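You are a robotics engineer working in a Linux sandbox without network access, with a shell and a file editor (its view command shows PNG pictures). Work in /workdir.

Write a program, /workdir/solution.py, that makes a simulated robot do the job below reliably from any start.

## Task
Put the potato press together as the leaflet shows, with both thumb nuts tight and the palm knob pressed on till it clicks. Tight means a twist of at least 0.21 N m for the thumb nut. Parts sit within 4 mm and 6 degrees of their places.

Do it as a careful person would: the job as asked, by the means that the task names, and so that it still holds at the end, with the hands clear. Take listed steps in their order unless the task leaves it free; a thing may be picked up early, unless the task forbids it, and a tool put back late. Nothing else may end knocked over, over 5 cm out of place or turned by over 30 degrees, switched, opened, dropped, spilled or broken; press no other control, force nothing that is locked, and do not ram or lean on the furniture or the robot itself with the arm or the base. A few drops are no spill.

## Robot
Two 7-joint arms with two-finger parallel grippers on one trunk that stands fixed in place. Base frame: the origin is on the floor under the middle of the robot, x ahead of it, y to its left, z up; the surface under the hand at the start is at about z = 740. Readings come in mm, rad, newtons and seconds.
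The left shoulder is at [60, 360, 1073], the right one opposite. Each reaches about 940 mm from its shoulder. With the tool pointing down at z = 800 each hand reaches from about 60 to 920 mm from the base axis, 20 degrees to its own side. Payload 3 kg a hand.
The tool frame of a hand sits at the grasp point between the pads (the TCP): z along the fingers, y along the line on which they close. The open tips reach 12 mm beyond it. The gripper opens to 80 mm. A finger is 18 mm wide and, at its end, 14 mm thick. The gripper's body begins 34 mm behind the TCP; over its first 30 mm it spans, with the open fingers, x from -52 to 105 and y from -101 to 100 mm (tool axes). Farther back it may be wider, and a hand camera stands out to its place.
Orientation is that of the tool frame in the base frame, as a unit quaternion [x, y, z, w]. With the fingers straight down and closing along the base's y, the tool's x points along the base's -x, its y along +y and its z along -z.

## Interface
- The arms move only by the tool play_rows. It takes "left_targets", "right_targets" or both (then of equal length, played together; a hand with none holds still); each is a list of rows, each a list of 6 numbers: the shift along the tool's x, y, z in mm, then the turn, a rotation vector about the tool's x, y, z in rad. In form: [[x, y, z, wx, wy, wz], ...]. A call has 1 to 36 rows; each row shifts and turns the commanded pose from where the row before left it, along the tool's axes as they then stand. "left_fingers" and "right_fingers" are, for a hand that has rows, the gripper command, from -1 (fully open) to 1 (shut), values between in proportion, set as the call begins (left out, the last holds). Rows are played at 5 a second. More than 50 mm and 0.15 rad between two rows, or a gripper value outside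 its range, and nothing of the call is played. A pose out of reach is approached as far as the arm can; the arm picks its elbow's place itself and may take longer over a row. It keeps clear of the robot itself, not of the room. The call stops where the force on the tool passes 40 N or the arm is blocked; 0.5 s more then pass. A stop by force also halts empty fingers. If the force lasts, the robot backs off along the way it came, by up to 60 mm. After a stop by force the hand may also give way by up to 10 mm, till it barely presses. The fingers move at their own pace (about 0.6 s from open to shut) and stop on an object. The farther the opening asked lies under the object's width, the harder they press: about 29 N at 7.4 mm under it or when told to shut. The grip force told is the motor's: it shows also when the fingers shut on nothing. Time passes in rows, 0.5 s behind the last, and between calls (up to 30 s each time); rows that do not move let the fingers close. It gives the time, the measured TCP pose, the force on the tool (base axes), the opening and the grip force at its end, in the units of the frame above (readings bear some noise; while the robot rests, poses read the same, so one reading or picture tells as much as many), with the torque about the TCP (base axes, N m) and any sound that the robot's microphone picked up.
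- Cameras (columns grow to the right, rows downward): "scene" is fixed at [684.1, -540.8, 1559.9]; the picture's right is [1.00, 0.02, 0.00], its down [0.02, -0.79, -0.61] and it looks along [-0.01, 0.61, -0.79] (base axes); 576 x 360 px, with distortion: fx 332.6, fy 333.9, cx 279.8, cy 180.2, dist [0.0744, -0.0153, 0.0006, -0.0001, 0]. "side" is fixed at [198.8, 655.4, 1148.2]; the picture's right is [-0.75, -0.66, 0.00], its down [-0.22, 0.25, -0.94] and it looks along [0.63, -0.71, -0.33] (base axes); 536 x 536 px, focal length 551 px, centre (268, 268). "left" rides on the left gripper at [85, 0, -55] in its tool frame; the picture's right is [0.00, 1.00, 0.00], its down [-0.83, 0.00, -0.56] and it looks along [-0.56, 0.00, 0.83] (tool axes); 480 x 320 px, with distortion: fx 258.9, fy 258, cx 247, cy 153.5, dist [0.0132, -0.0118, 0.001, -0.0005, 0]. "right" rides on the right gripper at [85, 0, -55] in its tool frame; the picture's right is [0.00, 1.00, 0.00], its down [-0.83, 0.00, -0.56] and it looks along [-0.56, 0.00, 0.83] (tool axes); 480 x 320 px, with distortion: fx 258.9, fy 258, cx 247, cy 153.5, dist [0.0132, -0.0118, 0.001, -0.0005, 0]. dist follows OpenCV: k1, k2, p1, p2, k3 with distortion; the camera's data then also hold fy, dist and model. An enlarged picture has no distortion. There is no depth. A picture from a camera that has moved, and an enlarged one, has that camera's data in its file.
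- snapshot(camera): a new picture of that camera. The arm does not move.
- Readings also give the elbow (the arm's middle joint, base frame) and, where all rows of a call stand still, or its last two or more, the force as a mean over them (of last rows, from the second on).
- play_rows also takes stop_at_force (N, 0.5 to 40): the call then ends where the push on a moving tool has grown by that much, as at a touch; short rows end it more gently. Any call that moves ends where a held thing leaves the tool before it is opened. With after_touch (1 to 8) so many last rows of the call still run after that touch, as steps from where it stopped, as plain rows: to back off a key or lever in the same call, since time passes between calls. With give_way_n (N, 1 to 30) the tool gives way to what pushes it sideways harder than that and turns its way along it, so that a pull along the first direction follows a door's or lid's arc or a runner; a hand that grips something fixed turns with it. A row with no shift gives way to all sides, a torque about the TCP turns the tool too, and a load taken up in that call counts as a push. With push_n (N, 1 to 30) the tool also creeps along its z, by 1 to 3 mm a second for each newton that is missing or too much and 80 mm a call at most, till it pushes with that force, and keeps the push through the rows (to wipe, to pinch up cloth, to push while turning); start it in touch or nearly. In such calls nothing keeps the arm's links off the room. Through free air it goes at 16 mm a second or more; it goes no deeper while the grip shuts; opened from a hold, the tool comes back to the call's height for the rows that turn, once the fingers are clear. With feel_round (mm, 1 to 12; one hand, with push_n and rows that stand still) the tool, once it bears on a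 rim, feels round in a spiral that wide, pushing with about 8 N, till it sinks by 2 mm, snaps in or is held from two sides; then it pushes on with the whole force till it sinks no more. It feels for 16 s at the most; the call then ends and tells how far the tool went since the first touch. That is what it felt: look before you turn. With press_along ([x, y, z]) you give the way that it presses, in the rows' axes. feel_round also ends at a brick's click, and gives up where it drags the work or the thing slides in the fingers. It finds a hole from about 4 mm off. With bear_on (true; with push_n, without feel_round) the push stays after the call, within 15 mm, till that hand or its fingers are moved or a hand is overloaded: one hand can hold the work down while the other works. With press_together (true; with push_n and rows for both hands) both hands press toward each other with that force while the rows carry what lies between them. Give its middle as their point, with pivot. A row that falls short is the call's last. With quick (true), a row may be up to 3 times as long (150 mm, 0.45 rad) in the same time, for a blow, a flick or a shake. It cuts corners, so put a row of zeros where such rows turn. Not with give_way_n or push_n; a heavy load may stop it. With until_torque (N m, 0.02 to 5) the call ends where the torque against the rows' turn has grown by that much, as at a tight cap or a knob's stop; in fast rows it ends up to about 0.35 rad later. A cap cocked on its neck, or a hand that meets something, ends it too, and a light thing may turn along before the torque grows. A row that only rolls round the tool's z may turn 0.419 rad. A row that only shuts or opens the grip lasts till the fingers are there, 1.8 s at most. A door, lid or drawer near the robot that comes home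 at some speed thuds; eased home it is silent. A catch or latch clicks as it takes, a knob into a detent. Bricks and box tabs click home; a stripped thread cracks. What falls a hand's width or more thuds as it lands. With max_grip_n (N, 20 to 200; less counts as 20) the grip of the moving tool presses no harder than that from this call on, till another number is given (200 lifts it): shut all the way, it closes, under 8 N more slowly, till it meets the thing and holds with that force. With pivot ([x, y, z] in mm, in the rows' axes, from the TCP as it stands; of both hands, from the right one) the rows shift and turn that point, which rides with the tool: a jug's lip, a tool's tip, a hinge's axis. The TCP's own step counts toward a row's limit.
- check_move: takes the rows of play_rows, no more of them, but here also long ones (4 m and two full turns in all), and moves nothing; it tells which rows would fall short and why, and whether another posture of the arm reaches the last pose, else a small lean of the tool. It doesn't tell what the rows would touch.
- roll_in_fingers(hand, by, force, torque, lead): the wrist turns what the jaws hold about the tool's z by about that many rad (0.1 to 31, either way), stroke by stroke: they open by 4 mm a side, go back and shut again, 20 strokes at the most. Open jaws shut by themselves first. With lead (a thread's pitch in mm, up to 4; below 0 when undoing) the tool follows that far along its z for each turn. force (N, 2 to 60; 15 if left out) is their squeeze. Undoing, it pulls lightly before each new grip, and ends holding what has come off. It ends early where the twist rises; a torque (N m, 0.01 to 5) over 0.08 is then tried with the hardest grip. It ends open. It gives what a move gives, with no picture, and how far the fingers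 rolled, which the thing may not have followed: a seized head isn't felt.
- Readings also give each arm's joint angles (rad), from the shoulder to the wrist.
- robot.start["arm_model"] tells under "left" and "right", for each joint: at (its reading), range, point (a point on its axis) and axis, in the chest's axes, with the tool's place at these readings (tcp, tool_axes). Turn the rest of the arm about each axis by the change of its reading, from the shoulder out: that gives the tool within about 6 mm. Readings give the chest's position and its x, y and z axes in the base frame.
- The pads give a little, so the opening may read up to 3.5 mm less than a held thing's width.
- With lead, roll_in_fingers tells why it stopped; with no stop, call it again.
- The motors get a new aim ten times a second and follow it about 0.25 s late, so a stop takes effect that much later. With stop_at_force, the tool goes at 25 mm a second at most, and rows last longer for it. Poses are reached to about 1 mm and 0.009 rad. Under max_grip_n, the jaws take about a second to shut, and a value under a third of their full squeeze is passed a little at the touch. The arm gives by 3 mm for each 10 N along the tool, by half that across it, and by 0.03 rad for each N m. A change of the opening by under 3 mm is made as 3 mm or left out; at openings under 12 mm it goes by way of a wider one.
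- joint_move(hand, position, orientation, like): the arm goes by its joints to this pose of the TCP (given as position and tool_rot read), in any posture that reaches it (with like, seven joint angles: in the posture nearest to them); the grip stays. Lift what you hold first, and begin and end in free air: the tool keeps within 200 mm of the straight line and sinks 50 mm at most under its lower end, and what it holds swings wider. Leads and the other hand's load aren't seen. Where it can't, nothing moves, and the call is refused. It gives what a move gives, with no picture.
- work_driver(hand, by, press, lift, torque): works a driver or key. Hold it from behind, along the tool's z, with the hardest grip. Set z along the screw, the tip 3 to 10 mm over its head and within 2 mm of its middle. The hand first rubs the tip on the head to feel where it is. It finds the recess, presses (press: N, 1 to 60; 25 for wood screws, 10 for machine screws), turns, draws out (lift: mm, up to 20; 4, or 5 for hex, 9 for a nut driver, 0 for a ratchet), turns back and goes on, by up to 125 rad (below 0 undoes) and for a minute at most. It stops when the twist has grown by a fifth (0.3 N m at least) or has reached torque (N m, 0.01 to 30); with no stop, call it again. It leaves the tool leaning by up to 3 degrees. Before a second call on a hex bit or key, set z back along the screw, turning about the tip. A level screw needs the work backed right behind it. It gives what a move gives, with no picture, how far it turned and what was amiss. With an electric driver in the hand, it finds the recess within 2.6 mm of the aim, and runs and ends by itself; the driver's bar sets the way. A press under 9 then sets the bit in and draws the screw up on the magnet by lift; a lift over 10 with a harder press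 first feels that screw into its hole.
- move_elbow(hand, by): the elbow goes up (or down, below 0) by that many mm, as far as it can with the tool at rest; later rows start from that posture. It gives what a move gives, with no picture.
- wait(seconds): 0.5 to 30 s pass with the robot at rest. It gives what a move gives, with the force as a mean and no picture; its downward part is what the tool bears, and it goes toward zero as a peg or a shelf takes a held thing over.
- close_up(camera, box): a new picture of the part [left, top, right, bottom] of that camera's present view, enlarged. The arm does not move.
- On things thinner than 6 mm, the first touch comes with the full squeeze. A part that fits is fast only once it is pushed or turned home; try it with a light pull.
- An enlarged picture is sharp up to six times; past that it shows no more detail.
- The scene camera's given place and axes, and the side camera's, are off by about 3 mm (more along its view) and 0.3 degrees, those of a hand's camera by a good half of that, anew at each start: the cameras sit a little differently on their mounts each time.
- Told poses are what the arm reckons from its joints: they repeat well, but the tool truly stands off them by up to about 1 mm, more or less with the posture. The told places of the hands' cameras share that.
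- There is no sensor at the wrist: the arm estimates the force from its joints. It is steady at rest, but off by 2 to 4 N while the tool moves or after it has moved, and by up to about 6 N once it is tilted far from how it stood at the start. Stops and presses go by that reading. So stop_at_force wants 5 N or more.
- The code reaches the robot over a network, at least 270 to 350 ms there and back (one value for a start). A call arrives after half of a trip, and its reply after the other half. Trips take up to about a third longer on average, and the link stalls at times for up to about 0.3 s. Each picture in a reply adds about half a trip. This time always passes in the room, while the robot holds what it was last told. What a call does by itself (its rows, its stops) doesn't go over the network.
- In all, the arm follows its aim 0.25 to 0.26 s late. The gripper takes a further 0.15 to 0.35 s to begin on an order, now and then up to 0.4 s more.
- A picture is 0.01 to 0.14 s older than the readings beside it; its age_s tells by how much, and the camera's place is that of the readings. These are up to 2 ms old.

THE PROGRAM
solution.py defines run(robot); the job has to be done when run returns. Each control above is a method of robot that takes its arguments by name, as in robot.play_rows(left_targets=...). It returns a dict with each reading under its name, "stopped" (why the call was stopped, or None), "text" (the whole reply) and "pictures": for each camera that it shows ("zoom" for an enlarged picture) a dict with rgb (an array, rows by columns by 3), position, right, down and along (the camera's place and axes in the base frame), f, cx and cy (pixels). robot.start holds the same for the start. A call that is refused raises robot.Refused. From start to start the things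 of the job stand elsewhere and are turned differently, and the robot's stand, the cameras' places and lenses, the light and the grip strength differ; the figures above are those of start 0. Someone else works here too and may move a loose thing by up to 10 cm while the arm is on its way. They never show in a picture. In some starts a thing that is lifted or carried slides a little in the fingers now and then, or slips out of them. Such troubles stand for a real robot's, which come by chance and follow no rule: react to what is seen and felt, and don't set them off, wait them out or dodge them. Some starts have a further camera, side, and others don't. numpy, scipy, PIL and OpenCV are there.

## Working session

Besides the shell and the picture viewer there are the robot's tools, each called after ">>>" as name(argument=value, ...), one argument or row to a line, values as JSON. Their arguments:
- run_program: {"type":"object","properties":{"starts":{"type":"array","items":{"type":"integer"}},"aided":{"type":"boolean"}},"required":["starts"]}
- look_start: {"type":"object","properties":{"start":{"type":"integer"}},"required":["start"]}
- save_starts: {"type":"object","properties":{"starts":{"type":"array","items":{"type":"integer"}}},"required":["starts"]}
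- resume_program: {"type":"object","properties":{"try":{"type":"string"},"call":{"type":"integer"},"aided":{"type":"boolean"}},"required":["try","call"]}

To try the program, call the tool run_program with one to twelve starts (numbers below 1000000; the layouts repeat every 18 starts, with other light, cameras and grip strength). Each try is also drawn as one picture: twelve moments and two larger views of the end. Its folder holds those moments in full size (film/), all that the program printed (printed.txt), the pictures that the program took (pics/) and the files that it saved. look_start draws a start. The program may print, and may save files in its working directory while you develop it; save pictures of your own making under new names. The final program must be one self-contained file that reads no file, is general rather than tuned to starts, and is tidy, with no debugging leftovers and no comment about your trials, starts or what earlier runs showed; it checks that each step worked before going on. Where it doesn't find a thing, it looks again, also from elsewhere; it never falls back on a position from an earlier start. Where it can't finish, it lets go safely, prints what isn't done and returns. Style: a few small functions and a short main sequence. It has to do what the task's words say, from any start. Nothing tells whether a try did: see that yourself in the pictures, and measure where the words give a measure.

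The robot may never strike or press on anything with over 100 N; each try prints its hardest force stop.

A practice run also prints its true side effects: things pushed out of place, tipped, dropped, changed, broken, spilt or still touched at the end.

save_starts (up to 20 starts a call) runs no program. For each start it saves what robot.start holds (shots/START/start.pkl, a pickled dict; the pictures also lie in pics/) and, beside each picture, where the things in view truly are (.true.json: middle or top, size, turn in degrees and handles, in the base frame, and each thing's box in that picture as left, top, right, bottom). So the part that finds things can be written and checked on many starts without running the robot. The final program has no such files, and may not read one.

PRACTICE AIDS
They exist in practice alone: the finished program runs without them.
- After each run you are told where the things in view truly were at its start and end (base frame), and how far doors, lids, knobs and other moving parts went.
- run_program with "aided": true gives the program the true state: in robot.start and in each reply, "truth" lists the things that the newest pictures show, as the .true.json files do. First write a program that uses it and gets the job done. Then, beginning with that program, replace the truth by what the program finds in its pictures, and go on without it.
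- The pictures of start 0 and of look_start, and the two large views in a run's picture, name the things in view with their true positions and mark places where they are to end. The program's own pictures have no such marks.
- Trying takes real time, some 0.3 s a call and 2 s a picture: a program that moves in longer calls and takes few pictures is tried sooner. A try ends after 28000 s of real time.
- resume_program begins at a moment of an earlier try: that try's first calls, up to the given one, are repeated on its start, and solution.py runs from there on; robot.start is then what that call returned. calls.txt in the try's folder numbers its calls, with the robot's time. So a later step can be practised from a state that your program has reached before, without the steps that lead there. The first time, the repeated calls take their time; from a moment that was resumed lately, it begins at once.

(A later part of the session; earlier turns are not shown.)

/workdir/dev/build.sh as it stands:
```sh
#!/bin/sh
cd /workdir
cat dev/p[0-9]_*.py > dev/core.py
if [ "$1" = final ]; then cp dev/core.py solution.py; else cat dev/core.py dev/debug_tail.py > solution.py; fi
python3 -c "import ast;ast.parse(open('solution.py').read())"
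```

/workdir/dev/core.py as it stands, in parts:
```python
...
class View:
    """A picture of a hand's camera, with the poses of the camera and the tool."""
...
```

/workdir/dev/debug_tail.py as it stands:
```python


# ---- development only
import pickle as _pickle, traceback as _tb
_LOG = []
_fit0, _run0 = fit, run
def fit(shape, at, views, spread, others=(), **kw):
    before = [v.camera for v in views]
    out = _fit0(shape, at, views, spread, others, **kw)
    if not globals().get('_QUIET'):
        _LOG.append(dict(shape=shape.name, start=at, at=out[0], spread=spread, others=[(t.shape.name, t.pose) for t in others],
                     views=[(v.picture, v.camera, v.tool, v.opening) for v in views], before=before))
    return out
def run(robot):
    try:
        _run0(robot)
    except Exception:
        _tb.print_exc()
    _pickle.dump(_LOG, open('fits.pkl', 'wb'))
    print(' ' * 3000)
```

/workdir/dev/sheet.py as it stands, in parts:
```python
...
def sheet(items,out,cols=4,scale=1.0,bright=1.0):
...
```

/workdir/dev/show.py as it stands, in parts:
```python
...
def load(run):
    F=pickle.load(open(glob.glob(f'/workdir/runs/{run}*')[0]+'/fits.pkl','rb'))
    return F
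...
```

>>> run_program(
  starts=[24,25,26,27,28,29,30,31,32,33,34,35],
  aided=true,
)

```text
start 24: the program ran to its end; ended at 69 s after 30 calls; force stops 0; side effects: none; picture: runs/011_start24/film.png
truly, at the start (base frame, mm): press base middle [764.0, -7.0, 825.0], turned -87.0 degrees; mash cup middle [801.0, 302.0, 759.0], turned -77.0 degrees; spacer sleeve middle [598.0, 257.0, 761.0], turned -115.0 degrees; spacer sleeve middle [648.0, 283.0, 761.0], turned 49.0 degrees; hopper cradle middle [638.0, 5.0, 746.0], turned -88.0 degrees; ricing disc middle [711.0, 258.0, 761.0], turned -87.0 degrees; hopper tube middle [760.0, 154.0, 770.0], turned -131.0 degrees; press plunger middle [631.0, 154.0, 797.0], turned -102.0 degrees; bridge bar middle [539.0, 23.0, 746.0], turned 71.0 degrees; buffer ring middle [648.0, -341.0, 744.0], turned -81.0 degrees; thumb nut middle [812.0, -330.0, 747.0], turned -7.0 degrees; thumb nut middle [600.0, -228.0, 747.0], turned 131.0 degrees; palm knob middle [708.0, -303.0, 752.0], turned 35.0 degrees; disc rest middle [711.0, 258.0, 750.0], turned -87.0 degrees; rack rod middle [695.0, 413.0, 762.0], turned 0.0 degrees; rack rod middle [695.0, 446.0, 762.0], turned 0.0 degrees
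truly, at the end (base frame, mm): press base middle [764.0, -7.0, 825.0], turned -87.0 degrees; mash cup middle [801.0, 302.0, 759.0], turned -77.0 degrees; spacer sleeve middle [598.0, 257.0, 761.0], turned -115.0 degrees; spacer sleeve middle [648.0, 283.0, 761.0], turned 49.0 degrees; hopper cradle middle [638.0, 5.0, 746.0], turned -88.0 degrees; ricing disc middle [711.0, 258.0, 761.0], turned -87.0 degrees; hopper tube middle [760.0, 154.0, 770.0], turned -131.0 degrees; press plunger middle [631.0, 154.0, 797.0], turned -102.0 degrees; bridge bar middle [539.0, 23.0, 746.0], turned 71.0 degrees; buffer ring middle [648.0, -341.0, 744.0], turned -81.0 degrees; thumb nut middle [812.0, -330.0, 747.0], turned -7.0 degrees; thumb nut middle [600.0, -228.0, 747.0], turned 131.0 degrees; palm knob middle [708.0, -303.0, 752.0], turned 35.0 degrees; press leaflet middle [936.0, -20.0, 873.0], turned -90.0 degrees; disc rest middle [711.0, 258.0, 750.0], turned -87.0 degrees; rack rod middle [695.0, 413.0, 762.0], turned 0.0 degrees

start 25: the program ran to its end; ended at 69 s after 30 calls; force stops 0; side effects: none; picture: runs/011_start25/film.png
truly, at the start (base frame, mm): press base middle [757.0, 72.0, 825.0], turned -86.0 degrees; mash cup middle [730.0, 267.0, 759.0], turned -76.0 degrees; spacer sleeve middle [592.0, -54.0, 761.0], turned 8.0 degrees; spacer sleeve middle [545.0, 304.0, 761.0], turned 13.0 degrees; hopper cradle middle [637.0, 80.0, 746.0], turned -90.0 degrees; ricing disc middle [689.0, 398.0, 761.0], turned -92.0 degrees; hopper tube middle [847.0, 361.0, 770.0], turned 13.0 degrees; press plunger middle [597.0, 393.0, 797.0], turned 32.0 degrees; bridge bar middle [551.0, 88.0, 746.0], turned -99.0 degrees; buffer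 ring middle [772.0, -246.0, 744.0], turned -101.0 degrees; thumb nut middle [695.0, -193.0, 747.0], turned 117.0 degrees; thumb nut middle [693.0, -104.0, 747.0], turned -9.0 degrees; palm knob middle [547.0, -229.0, 752.0], turned -31.0 degrees; disc rest middle [689.0, 398.0, 750.0], turned -92.0 degrees; rack rod middle [695.0, 513.0, 762.0], turned 0.0 degrees; rack rod middle [695.0, 546.0, 762.0], turned 0.0 degrees
truly, at the end (base frame, mm): press base middle [757.0, 72.0, 825.0], turned -86.0 degrees; mash cup middle [730.0, 267.0, 759.0], turned -76.0 degrees; spacer sleeve middle [592.0, -54.0, 761.0], turned 8.0 degrees; spacer sleeve middle [545.0, 304.0, 761.0], turned 13.0 degrees; hopper cradle middle [637.0, 80.0, 746.0], turned -90.0 degrees; ricing disc middle [689.0, 398.0, 761.0], turned -92.0 degrees; hopper tube middle [847.0, 361.0, 770.0], turned 13.0 degrees; press plunger middle [597.0, 393.0, 797.0], turned 32.0 degrees; bridge bar middle [551.0, 88.0, 746.0], turned -99.0 degrees; buffer ring middle [772.0, -246.0, 744.0], turned -101.0 degrees; thumb nut middle [695.0, -193.0, 747.0], turned 117.0 degrees; thumb nut middle [693.0, -104.0, 747.0], turned -9.0 degrees; palm knob middle [547.0, -229.0, 752.0], turned -31.0 degrees; press leaflet middle [935.0, 77.0, 873.0], turned -90.0 degrees; disc rest middle [689.0, 398.0, 750.0], turned -92.0 degrees

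start 26: the program ran to its end; ended at 72 s after 30 calls; force stops 0; side effects: none; picture: runs/011_start26/film.png
truly, at the start (base frame, mm): press base middle [764.0, -27.0, 825.0], turned -92.0 degrees; mash cup middle [766.0, 339.0, 759.0], turned 117.0 degrees; spacer sleeve middle [734.0, 237.0, 761.0], turned 115.0 degrees; spacer sleeve middle [634.0, 202.0, 761.0], turned -72.0 degrees; hopper cradle middle [632.0, 36.0, 746.0], turned -98.0 degrees; ricing disc middle [574.0, 251.0, 761.0], turned -89.0 degrees; hopper tube middle [862.0, 306.0, 770.0], turned -168.0 degrees; press plunger middle [628.0, 337.0, 797.0], turned -87.0 degrees; bridge bar middle [533.0, -26.0, 746.0], turned 83.0 degrees; buffer ring middle [587.0, -101.0, 744.0], turned -91.0 degrees; thumb nut middle [661.0, -336.0, 747.0], turned -149.0 degrees; thumb nut middle [549.0, -309.0, 747.0], turned -109.0 degrees; palm knob middle [745.0, 143.0, 752.0], turned -91.0 degrees; disc rest middle [574.0, 251.0, 750.0], turned -89.0 degrees; rack rod middle [695.0, 413.0, 762.0], turned 0.0 degrees; rack rod middle [695.0, 446.0, 762.0], turned 0.0 degrees
truly, at the end (base frame, mm): press base middle [764.0, -27.0, 825.0], turned -92.0 degrees; mash cup middle [766.0, 339.0, 759.0], turned 117.0 degrees; spacer sleeve middle [734.0, 237.0, 761.0], turned 115.0 degrees; spacer sleeve middle [634.0, 202.0, 761.0], turned -72.0 degrees; hopper cradle middle [632.0, 36.0, 746.0], turned -98.0 degrees; ricing disc middle [574.0, 251.0, 761.0], turned -89.0 degrees; hopper tube middle [862.0, 306.0, 770.0], turned -168.0 degrees; press plunger middle [628.0, 337.0, 797.0], turned -87.0 degrees; bridge bar middle [533.0, -26.0, 746.0], turned 83.0 degrees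; buffer ring middle [587.0, -101.0, 744.0], turned -91.0 degrees; thumb nut middle [661.0, -336.0, 747.0], turned -149.0 degrees; thumb nut middle [549.0, -309.0, 747.0], turned -109.0 degrees; palm knob middle [745.0, 143.0, 752.0], turned -91.0 degrees; press leaflet middle [936.0, -20.0, 873.0], turned -90.0 degrees; disc rest middle [574.0, 251.0, 750.0], turned -89.0 degrees

start 27: the program ran to its end; ended at 71 s after 30 calls; force stops 0; side effects: none; picture: runs/011_start27/film.png
truly, at the start (base frame, mm): press base middle [721.0, -20.0, 825.0], turned -85.0 degrees; mash cup middle [729.0, 153.0, 759.0], turned -72.0 degrees; spacer sleeve middle [854.0, 277.0, 761.0], turned -160.0 degrees; spacer sleeve middle [510.0, 234.0, 761.0], turned -104.0 degrees; hopper cradle middle [568.0, 4.0, 746.0], turned 98.0 degrees; ricing disc middle [673.0, 253.0, 761.0], turned -95.0 degrees; hopper tube middle [761.0, 321.0, 770.0], turned 77.0 degrees; press plunger middle [590.0, 225.0, 797.0], turned -26.0 degrees; bridge bar middle [558.0, -279.0, 746.0], turned 100.0 degrees; buffer ring middle [802.0, -207.0, 744.0], turned 103.0 degrees; thumb nut middle [757.0, -264.0, 747.0], turned -97.0 degrees; thumb nut middle [681.0, -280.0, 747.0], turned 23.0 degrees; palm knob middle [569.0, -132.0, 752.0], turned -135.0 degrees; disc rest middle [673.0, 253.0, 750.0], turned -95.0 degrees; rack rod middle [695.0, 413.0, 762.0], turned 0.0 degrees; rack rod middle [695.0, 446.0, 762.0], turned 0.0 degrees
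truly, at the end (base frame, mm): press base middle [721.0, -20.0, 825.0], turned -85.0 degrees; mash cup middle [729.0, 153.0, 759.0], turned -72.0 degrees; spacer sleeve middle [854.0, 277.0, 761.0], turned -160.0 degrees; spacer sleeve middle [510.0, 234.0, 761.0], turned -104.0 degrees; hopper cradle middle [568.0, 4.0, 746.0], turned 98.0 degrees; ricing disc middle [673.0, 253.0, 761.0], turned -95.0 degrees; hopper tube middle [761.0, 321.0, 770.0], turned 77.0 degrees; press plunger middle [590.0, 225.0, 797.0], turned -26.0 degrees; bridge bar middle [558.0, -279.0, 746.0], turned 100.0 degrees; buffer ring middle [802.0, -207.0, 744.0], turned 103.0 degrees; thumb nut middle [757.0, -264.0, 747.0], turned -97.0 degrees; thumb nut middle [681.0, -280.0, 747.0], turned 23.0 degrees; palm knob middle [569.0, -132.0, 752.0], turned -135.0 degrees; press leaflet middle [942.0, 4.0, 873.0], turned -90.0 degrees; disc rest middle [673.0, 253.0, 750.0], turned -95.0 degrees

start 28: the program ran to its end; ended at 70 s after 30 calls; force stops 0; side effects: none; picture: runs/011_start28/film.png
truly, at the start (base frame, mm): press base middle [760.0, -7.0, 825.0], turned -95.0 degrees; mash cup middle [684.0, 145.0, 759.0], turned 6.0 degrees; spacer sleeve middle [660.0, -62.0, 761.0], turned -79.0 degrees; spacer sleeve middle [833.0, 308.0, 761.0], turned -176.0 degrees; hopper cradle middle [581.0, 9.0, 746.0], turned 98.0 degrees; ricing disc middle [697.0, 231.0, 761.0], turned -94.0 degrees; hopper tube middle [742.0, 337.0, 770.0], turned 138.0 degrees; press plunger middle [581.0, 167.0, 797.0], turned 54.0 degrees; bridge bar middle [573.0, -203.0, 746.0], turned -175.0 degrees; buffer ring middle [641.0, -138.0, 744.0], turned 64.0 degrees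; thumb nut middle [571.0, -295.0, 747.0], turned -97.0 degrees; thumb nut middle [910.0, -315.0, 747.0], turned -102.0 degrees; palm knob middle [733.0, -272.0, 752.0], turned 176.0 degrees; disc rest middle [697.0, 231.0, 750.0], turned -94.0 degrees; rack rod middle [695.0, 413.0, 762.0], turned 0.0 degrees; rack rod middle [695.0, 446.0, 762.0], turned 0.0 degrees
truly, at the end (base frame, mm): press base middle [760.0, -7.0, 825.0], turned -95.0 degrees; mash cup middle [684.0, 145.0, 759.0], turned 6.0 degrees; spacer sleeve middle [660.0, -62.0, 761.0], turned -79.0 degrees; spacer sleeve middle [833.0, 308.0, 761.0], turned -176.0 degrees; hopper cradle middle [581.0, 9.0, 746.0], turned 98.0 degrees; ricing disc middle [697.0, 231.0, 761.0], turned -94.0 degrees; hopper tube middle [742.0, 337.0, 770.0], turned 138.0 degrees; press plunger middle [581.0, 167.0, 797.0], turned 54.0 degrees; bridge bar middle [573.0, -203.0, 746.0], turned -175.0 degrees; buffer ring middle [641.0, -138.0, 744.0], turned 64.0 degrees; thumb nut middle [571.0, -295.0, 747.0], turned -97.0 degrees; thumb nut middle [910.0, -315.0, 747.0], turned -102.0 degrees; palm knob middle [733.0, -272.0, 752.0], turned 176.0 degrees; press leaflet middle [935.0, -16.0, 873.0], turned -90.0 degrees; disc rest middle [697.0, 231.0, 750.0], turned -94.0 degrees; rack rod middle [695.0, 413.0, 762.0], turned 0.0 degrees

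start 29: the program ran to its end; ended at 68 s after 30 calls; force stops 0; side effects: none; picture: runs/011_start29/film.png
truly, at the start (base frame, mm): press base middle [751.0, 29.0, 825.0], turned -93.0 degrees; mash cup middle [693.0, 205.0, 759.0], turned 57.0 degrees; spacer sleeve middle [569.0, 259.0, 761.0], turned -127.0 degrees; spacer sleeve middle [605.0, 119.0, 761.0], turned 171.0 degrees; hopper cradle middle [629.0, -14.0, 746.0], turned 92.0 degrees; ricing disc middle [571.0, 188.0, 761.0], turned -77.0 degrees; hopper tube middle [766.0, 320.0, 770.0], turned 5.0 degrees; press plunger middle [593.0, 348.0, 797.0], turned 156.0 degrees; bridge bar middle [551.0, 30.0, 746.0], turned -90.0 degrees; buffer ring middle [769.0, -280.0, 744.0], turned 22.0 degrees; thumb nut middle [699.0, -154.0, 747.0], turned 163.0 degrees; thumb nut middle [530.0, -99.0, 747.0], turned -157.0 degrees; palm knob middle [633.0, -233.0, 752.0], turned -26.0 degrees; disc rest middle [571.0, 188.0, 750.0], turned -77.0 degrees; rack rod middle [695.0, 463.0, 762.0], turned 0.0 degrees; rack rod middle [695.0, 496.0, 762.0], turned 0.0 degrees
truly, at the end (base frame, mm): press base middle [751.0, 29.0, 825.0], turned -93.0 degrees; mash cup middle [693.0, 205.0, 759.0], turned 57.0 degrees; spacer sleeve middle [569.0, 259.0, 761.0], turned -127.0 degrees; spacer sleeve middle [605.0, 119.0, 761.0], turned 171.0 degrees; hopper cradle middle [629.0, -14.0, 746.0], turned 92.0 degrees; ricing disc middle [571.0, 188.0, 761.0], turned -77.0 degrees; hopper tube middle [766.0, 320.0, 770.0], turned 5.0 degrees; press plunger middle [593.0, 348.0, 797.0], turned 156.0 degrees; bridge bar middle [551.0, 30.0, 746.0], turned -90.0 degrees; buffer ring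 middle [769.0, -280.0, 744.0], turned 22.0 degrees; thumb nut middle [699.0, -154.0, 747.0], turned 163.0 degrees; thumb nut middle [530.0, -99.0, 747.0], turned -157.0 degrees; palm knob middle [633.0, -233.0, 752.0], turned -26.0 degrees; press leaflet middle [933.0, 63.0, 873.0], turned -88.0 degrees; disc rest middle [571.0, 188.0, 750.0], turned -77.0 degrees

start 30: the program ran to its end; ended at 71 s after 30 calls; force stops 0; side effects: none; picture: runs/011_start30/film.png
truly, at the start (base frame, mm): press base middle [765.0, -20.0, 825.0], turned -90.0 degrees; mash cup middle [757.0, 139.0, 759.0], turned -99.0 degrees; spacer sleeve middle [524.0, 200.0, 761.0], turned -43.0 degrees; spacer sleeve middle [578.0, 343.0, 761.0], turned 10.0 degrees; hopper cradle middle [605.0, 14.0, 746.0], turned -123.0 degrees; ricing disc middle [610.0, 247.0, 761.0], turned -94.0 degrees; hopper tube middle [913.0, 256.0, 770.0], turned 103.0 degrees; press plunger middle [824.0, 337.0, 797.0], turned -45.0 degrees; bridge bar middle [533.0, -181.0, 746.0], turned -103.0 degrees; buffer ring middle [718.0, -194.0, 744.0], turned 70.0 degrees; thumb nut middle [541.0, -306.0, 747.0], turned 51.0 degrees; thumb nut middle [741.0, -249.0, 747.0], turned -23.0 degrees; palm knob middle [636.0, -156.0, 752.0], turned -8.0 degrees; disc rest middle [610.0, 247.0, 750.0], turned -94.0 degrees; rack rod middle [695.0, 413.0, 762.0], turned 0.0 degrees; rack rod middle [695.0, 446.0, 762.0], turned 0.0 degrees
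truly, at the end (base frame, mm): press base middle [765.0, -20.0, 825.0], turned -90.0 degrees; mash cup middle [757.0, 139.0, 759.0], turned -99.0 degrees; spacer sleeve middle [524.0, 200.0, 761.0], turned -43.0 degrees; spacer sleeve middle [578.0, 343.0, 761.0], turned 10.0 degrees; hopper cradle middle [605.0, 14.0, 746.0], turned -123.0 degrees; ricing disc middle [610.0, 247.0, 761.0], turned -94.0 degrees; hopper tube middle [913.0, 256.0, 770.0], turned 103.0 degrees; press plunger middle [824.0, 337.0, 797.0], turned -45.0 degrees; bridge bar middle [533.0, -181.0, 746.0], turned -103.0 degrees; buffer ring middle [718.0, -194.0, 744.0], turned 70.0 degrees; thumb nut middle [541.0, -306.0, 747.0], turned 51.0 degrees; thumb nut middle [741.0, -249.0, 747.0], turned -23.0 degrees; palm knob middle [636.0, -156.0, 752.0], turned -8.0 degrees; press leaflet middle [938.0, -44.0, 873.0], turned -91.0 degrees; disc rest middle [610.0, 247.0, 750.0], turned -94.0 degrees

start 31: the program ran to its end; ended at 69 s after 30 calls; force stops 0; side effects: none; picture: runs/011_start31/film.png
truly, at the start (base frame, mm): press base middle [767.0, -14.0, 825.0], turned -91.0 degrees; mash cup middle [746.0, 147.0, 759.0], turned 8.0 degrees; spacer sleeve middle [612.0, 364.0, 761.0], turned 134.0 degrees; spacer sleeve middle [635.0, 313.0, 761.0], turned 4.0 degrees; hopper cradle middle [633.0, -95.0, 746.0], turned -90.0 degrees; ricing disc middle [644.0, 244.0, 761.0], turned -98.0 degrees; hopper tube middle [805.0, 298.0, 770.0], turned -159.0 degrees; press plunger middle [639.0, 104.0, 797.0], turned 133.0 degrees; bridge bar middle [540.0, 88.0, 746.0], turned -102.0 degrees; buffer ring middle [552.0, -73.0, 744.0], turned 129.0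 degrees; thumb nut middle [713.0, -249.0, 747.0], turned -140.0 degrees; thumb nut middle [656.0, -253.0, 747.0], turned 19.0 degrees; palm knob middle [553.0, -269.0, 752.0], turned 16.0 degrees; disc rest middle [644.0, 244.0, 750.0], turned -98.0 degrees; rack rod middle [695.0, 413.0, 762.0], turned 0.0 degrees; rack rod middle [695.0, 446.0, 762.0], turned 0.0 degrees
truly, at the end (base frame, mm): press base middle [767.0, -14.0, 825.0], turned -91.0 degrees; mash cup middle [746.0, 147.0, 759.0], turned 8.0 degrees; spacer sleeve middle [612.0, 364.0, 761.0], turned 134.0 degrees; spacer sleeve middle [635.0, 313.0, 761.0], turned 4.0 degrees; hopper cradle middle [633.0, -95.0, 746.0], turned -90.0 degrees; ricing disc middle [644.0, 244.0, 761.0], turned -98.0 degrees; hopper tube middle [805.0, 298.0, 770.0], turned -159.0 degrees; press plunger middle [639.0, 104.0, 797.0], turned 133.0 degrees; bridge bar middle [540.0, 88.0, 746.0], turned -102.0 degrees; buffer ring middle [552.0, -73.0, 744.0], turned 129.0 degrees; thumb nut middle [713.0, -249.0, 747.0], turned -140.0 degrees; thumb nut middle [656.0, -253.0, 747.0], turned 19.0 degrees; palm knob middle [553.0, -269.0, 752.0], turned 16.0 degrees; press leaflet middle [936.0, -20.0, 873.0], turned -90.0 degrees; disc rest middle [644.0, 244.0, 750.0], turned -98.0 degrees; rack rod middle [695.0, 413.0, 762.0], turned 0.0 degrees

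start 32: the program ran to its end; ended at 70 s after 30 calls; force stops 0; side effects: none; picture: runs/011_start32/film.png
truly, at the start (base frame, mm): press base middle [765.0, -5.0, 825.0], turned -89.0 degrees; mash cup middle [853.0, 247.0, 759.0], turned 4.0 degrees; spacer sleeve middle [607.0, 98.0, 761.0], turned -118.0 degrees; spacer sleeve middle [558.0, 178.0, 761.0], turned -150.0 degrees; hopper cradle middle [644.0, -21.0, 746.0], turned -92.0 degrees; ricing disc middle [664.0, 248.0, 761.0], turned -86.0 degrees; hopper tube middle [663.0, 330.0, 770.0], turned -100.0 degrees; press plunger middle [709.0, 148.0, 797.0], turned -125.0 degrees; bridge bar middle [554.0, -1.0, 746.0], turned 85.0 degrees; buffer ring middle [764.0, -351.0, 744.0], turned -135.0 degrees; thumb nut middle [521.0, -191.0, 747.0], turned -30.0 degrees; thumb nut middle [731.0, -270.0, 747.0], turned 69.0 degrees; palm knob middle [667.0, -234.0, 752.0], turned 120.0 degrees; disc rest middle [664.0, 248.0, 750.0], turned -86.0 degrees; rack rod middle [695.0, 413.0, 762.0], turned 0.0 degrees; rack rod middle [695.0, 446.0, 762.0], turned 0.0 degrees
truly, at the end (base frame, mm): press base middle [765.0, -5.0, 825.0], turned -89.0 degrees; mash cup middle [853.0, 247.0, 759.0], turned 4.0 degrees; spacer sleeve middle [607.0, 98.0, 761.0], turned -118.0 degrees; spacer sleeve middle [558.0, 178.0, 761.0], turned -150.0 degrees; hopper cradle middle [644.0, -21.0, 746.0], turned -92.0 degrees; ricing disc middle [664.0, 248.0, 761.0], turned -86.0 degrees; hopper tube middle [663.0, 330.0, 770.0], turned -100.0 degrees; press plunger middle [709.0, 148.0, 797.0], turned -125.0 degrees; bridge bar middle [554.0, -1.0, 746.0], turned 85.0 degrees; buffer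 ring middle [764.0, -351.0, 744.0], turned -135.0 degrees; thumb nut middle [521.0, -191.0, 747.0], turned -30.0 degrees; thumb nut middle [731.0, -270.0, 747.0], turned 69.0 degrees; palm knob middle [667.0, -234.0, 752.0], turned 120.0 degrees; press leaflet middle [936.0, -20.0, 873.0], turned -90.0 degrees; disc rest middle [664.0, 248.0, 750.0], turned -86.0 degrees; rack rod middle [695.0, 413.0, 762.0], turned 0.0 degrees

start 33: the program ran to its end; ended at 70 s after 30 calls; force stops 0; side effects: none; picture: runs/011_start33/film.png
truly, at the start (base frame, mm): press base middle [746.0, -5.0, 825.0], turned -91.0 degrees; mash cup middle [756.0, 157.0, 759.0], turned -89.0 degrees; spacer sleeve middle [612.0, 108.0, 761.0], turned -6.0 degrees; spacer sleeve middle [543.0, 132.0, 761.0], turned 103.0 degrees; hopper cradle middle [637.0, -20.0, 746.0], turned -90.0 degrees; ricing disc middle [666.0, 280.0, 761.0], turned -85.0 degrees; hopper tube middle [776.0, 338.0, 770.0], turned 139.0 degrees; press plunger middle [578.0, 214.0, 797.0], turned 133.0 degrees; bridge bar middle [549.0, -70.0, 746.0], turned -104.0 degrees; buffer ring middle [548.0, -237.0, 744.0], turned 76.0 degrees; thumb nut middle [716.0, -346.0, 747.0], turned -44.0 degrees; thumb nut middle [781.0, -279.0, 747.0], turned 69.0 degrees; palm knob middle [773.0, -205.0, 752.0], turned 112.0 degrees; disc rest middle [666.0, 280.0, 750.0], turned -85.0 degrees; rack rod middle [695.0, 413.0, 762.0], turned 0.0 degrees; rack rod middle [695.0, 446.0, 762.0], turned 0.0 degrees
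truly, at the end (base frame, mm): press base middle [746.0, -5.0, 825.0], turned -91.0 degrees; mash cup middle [756.0, 157.0, 759.0], turned -89.0 degrees; spacer sleeve middle [612.0, 108.0, 761.0], turned -6.0 degrees; spacer sleeve middle [543.0, 132.0, 761.0], turned 103.0 degrees; hopper cradle middle [637.0, -20.0, 746.0], turned -90.0 degrees; ricing disc middle [666.0, 280.0, 761.0], turned -85.0 degrees; hopper tube middle [776.0, 338.0, 770.0], turned 139.0 degrees; press plunger middle [578.0, 214.0, 797.0], turned 133.0 degrees; bridge bar middle [549.0, -70.0, 746.0], turned -104.0 degrees; buffer ring middle [548.0, -237.0, 744.0], turned 76.0 degrees; thumb nut middle [716.0, -346.0, 747.0], turned -44.0 degrees; thumb nut middle [781.0, -279.0, 747.0], turned 69.0 degrees; palm knob middle [773.0, -205.0, 752.0], turned 112.0 degrees; press leaflet middle [936.0, -20.0, 873.0], turned -90.0 degrees; disc rest middle [666.0, 280.0, 750.0], turned -85.0 degrees; rack rod middle [695.0, 413.0, 762.0], turned 0.0 degrees

start 34: the program ran to its end; ended at 70 s after 30 calls; force stops 0; side effects: none; picture: runs/011_start34/film.png
truly, at the start (base frame, mm): press base middle [750.0, 1.0, 825.0], turned -88.0 degrees; mash cup middle [542.0, 268.0, 759.0], turned 161.0 degrees; spacer sleeve middle [589.0, 179.0, 761.0], turned -8.0 degrees; spacer sleeve middle [726.0, 148.0, 761.0], turned 90.0 degrees; hopper cradle middle [619.0, -17.0, 746.0], turned -92.0 degrees; ricing disc middle [690.0, 235.0, 761.0], turned -94.0 degrees; hopper tube middle [789.0, 331.0, 770.0], turned -137.0 degrees; press plunger middle [646.0, 138.0, 797.0], turned -95.0 degrees; bridge bar middle [543.0, 40.0, 746.0], turned -94.0 degrees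; buffer ring middle [719.0, -233.0, 744.0], turned -75.0 degrees; thumb nut middle [629.0, -173.0, 747.0], turned 160.0 degrees; thumb nut middle [711.0, -341.0, 747.0], turned 80.0 degrees; palm knob middle [827.0, -302.0, 752.0], turned -98.0 degrees; disc rest middle [690.0, 235.0, 750.0], turned -94.0 degrees; rack rod middle [695.0, 413.0, 762.0], turned 0.0 degrees; rack rod middle [695.0, 446.0, 762.0], turned 0.0 degrees
truly, at the end (base frame, mm): press base middle [750.0, 1.0, 825.0], turned -88.0 degrees; mash cup middle [542.0, 268.0, 759.0], turned 161.0 degrees; spacer sleeve middle [589.0, 179.0, 761.0], turned -8.0 degrees; spacer sleeve middle [726.0, 148.0, 761.0], turned 90.0 degrees; hopper cradle middle [619.0, -17.0, 746.0], turned -92.0 degrees; ricing disc middle [690.0, 235.0, 761.0], turned -94.0 degrees; hopper tube middle [789.0, 331.0, 770.0], turned -137.0 degrees; press plunger middle [646.0, 138.0, 797.0], turned -95.0 degrees; bridge bar middle [543.0, 40.0, 746.0], turned -94.0 degrees; buffer ring middle [719.0, -233.0, 744.0], turned -75.0 degrees; thumb nut middle [629.0, -173.0, 747.0], turned 160.0 degrees; thumb nut middle [711.0, -341.0, 747.0], turned 80.0 degrees; palm knob middle [827.0, -302.0, 752.0], turned -98.0 degrees; press leaflet middle [923.0, 9.0, 873.0], turned -90.0 degrees; disc rest middle [690.0, 235.0, 750.0], turned -94.0 degrees; rack rod middle [695.0, 413.0, 762.0], turned 0.0 degrees

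start 35: the program ran to its end; ended at 69 s after 30 calls; force stops 0; side effects: none; picture: runs/011_start35/film.png
truly, at the start (base frame, mm): press base middle [756.0, -10.0, 825.0], turned -91.0 degrees; mash cup middle [643.0, 184.0, 759.0], turned -95.0 degrees; spacer sleeve middle [657.0, 369.0, 761.0], turned -68.0 degrees; spacer sleeve middle [706.0, 355.0, 761.0], turned 137.0 degrees; hopper cradle middle [640.0, 23.0, 746.0], turned -92.0 degrees; ricing disc middle [677.0, 279.0, 761.0], turned -74.0 degrees; hopper tube middle [586.0, 299.0, 770.0], turned -106.0 degrees; press plunger middle [761.0, 282.0, 797.0], turned -1.0 degrees; bridge bar middle [549.0, 105.0, 746.0], turned -103.0 degrees; buffer ring middle [621.0, -270.0, 744.0], turned 62.0 degrees; thumb nut middle [704.0, -280.0, 747.0], turned 110.0 degrees; thumb nut middle [775.0, -165.0, 747.0], turned -151.0 degrees; palm knob middle [607.0, -109.0, 752.0], turned 15.0 degrees; disc rest middle [677.0, 279.0, 750.0], turned -74.0 degrees; rack rod middle [695.0, 463.0, 762.0], turned 0.0 degrees; rack rod middle [695.0, 496.0, 762.0], turned 0.0 degrees
truly, at the end (base frame, mm): press base middle [756.0, -10.0, 825.0], turned -91.0 degrees; mash cup middle [643.0, 184.0, 759.0], turned -95.0 degrees; spacer sleeve middle [657.0, 369.0, 761.0], turned -68.0 degrees; spacer sleeve middle [706.0, 355.0, 761.0], turned 137.0 degrees; hopper cradle middle [640.0, 23.0, 746.0], turned -92.0 degrees; ricing disc middle [677.0, 279.0, 761.0], turned -74.0 degrees; hopper tube middle [586.0, 299.0, 770.0], turned -106.0 degrees; press plunger middle [761.0, 282.0, 797.0], turned -1.0 degrees; bridge bar middle [549.0, 105.0, 746.0], turned -103.0 degrees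; buffer ring middle [621.0, -270.0, 744.0], turned 62.0 degrees; thumb nut middle [704.0, -280.0, 747.0], turned 110.0 degrees; thumb nut middle [775.0, -165.0, 747.0], turned -151.0 degrees; palm knob middle [607.0, -109.0, 752.0], turned 15.0 degrees; press leaflet middle [936.0, 30.0, 873.0], turned -90.0 degrees; disc rest middle [677.0, 279.0, 750.0], turned -74.0 degrees
```

```bash
cd /workdir; grep -l SHORT runs/01[01]*/printed.txt; ls runs/010_start18 runs/010_start18/pics | head -50
```

```text
runs/010_start18:
calls.txt
film
film.png
pics
printed.txt
solution.py
survey.pkl

runs/010_start18/pics:
000_left.json
000_left.png
000_right.json
000_right.png
000_scene.json
000_scene.png
000_side.json
000_side.png
004_right.json
004_right.png
006_right.json
006_right.png
009_right.json
009_right.png
011_right.json
011_right.png
014_right.json
014_right.png
017_right.json
017_right.png
020_right.json
020_right.png
024_left.json
024_left.png
027_left.json
027_left.png
029_left.json
029_left.png
032_left.json
032_left.png
035_left.json
035_left.png
038_left.json
038_left.png
041_left.json
041_left.png
```

```bash
cd /workdir; dev/build.sh; cat > dev/sv.py <<'EOF'
import sys,json; sys.path.insert(0,'/workdir/dev')
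from show import *
def survey(n):
    d=pickle.load(open(glob.glob(f'/workdir/runs/01[01]_start{n+18}')[0]+'/survey.pkl','rb'))
    return {s:[View(*v) for v in d[s]] for s in d}
def truth(n):
    T=json.load(open(f'/workdir/shots/{n}/pics/000_scene.true.json'))['things']
    for c in ('left','right','side'):
        try: T+=[t for t in json.load(open(f'/workdir/shots/{n}/pics/000_{c}.true.json'))['things'] if not any(u['centre']==t['centre'] for u in T)]
        except FileNotFoundError: pass
    return T
if __name__=='__main__':
    d=survey(int(sys.argv[1]))
    sheet([(f'{s}{i}',v.picture['rgb']) for s in d for i,v in enumerate(d[s])],'/workdir/pics/a.png',4,1)
EOF
python3 dev/sv.py 0; python3 -c "
import json;print([t for t in json.load(open('shots/0/pics/000_scene.true.json'))['things'] if 'leaf' in t['name']])
import glob
for f in glob.glob('shots/*/pics/*.true.json'):
    for t in json.load(open(f))['things']:
        if 'leaf' in t['name']: print(f,t); break
" | head -3
```

```text
[]
```

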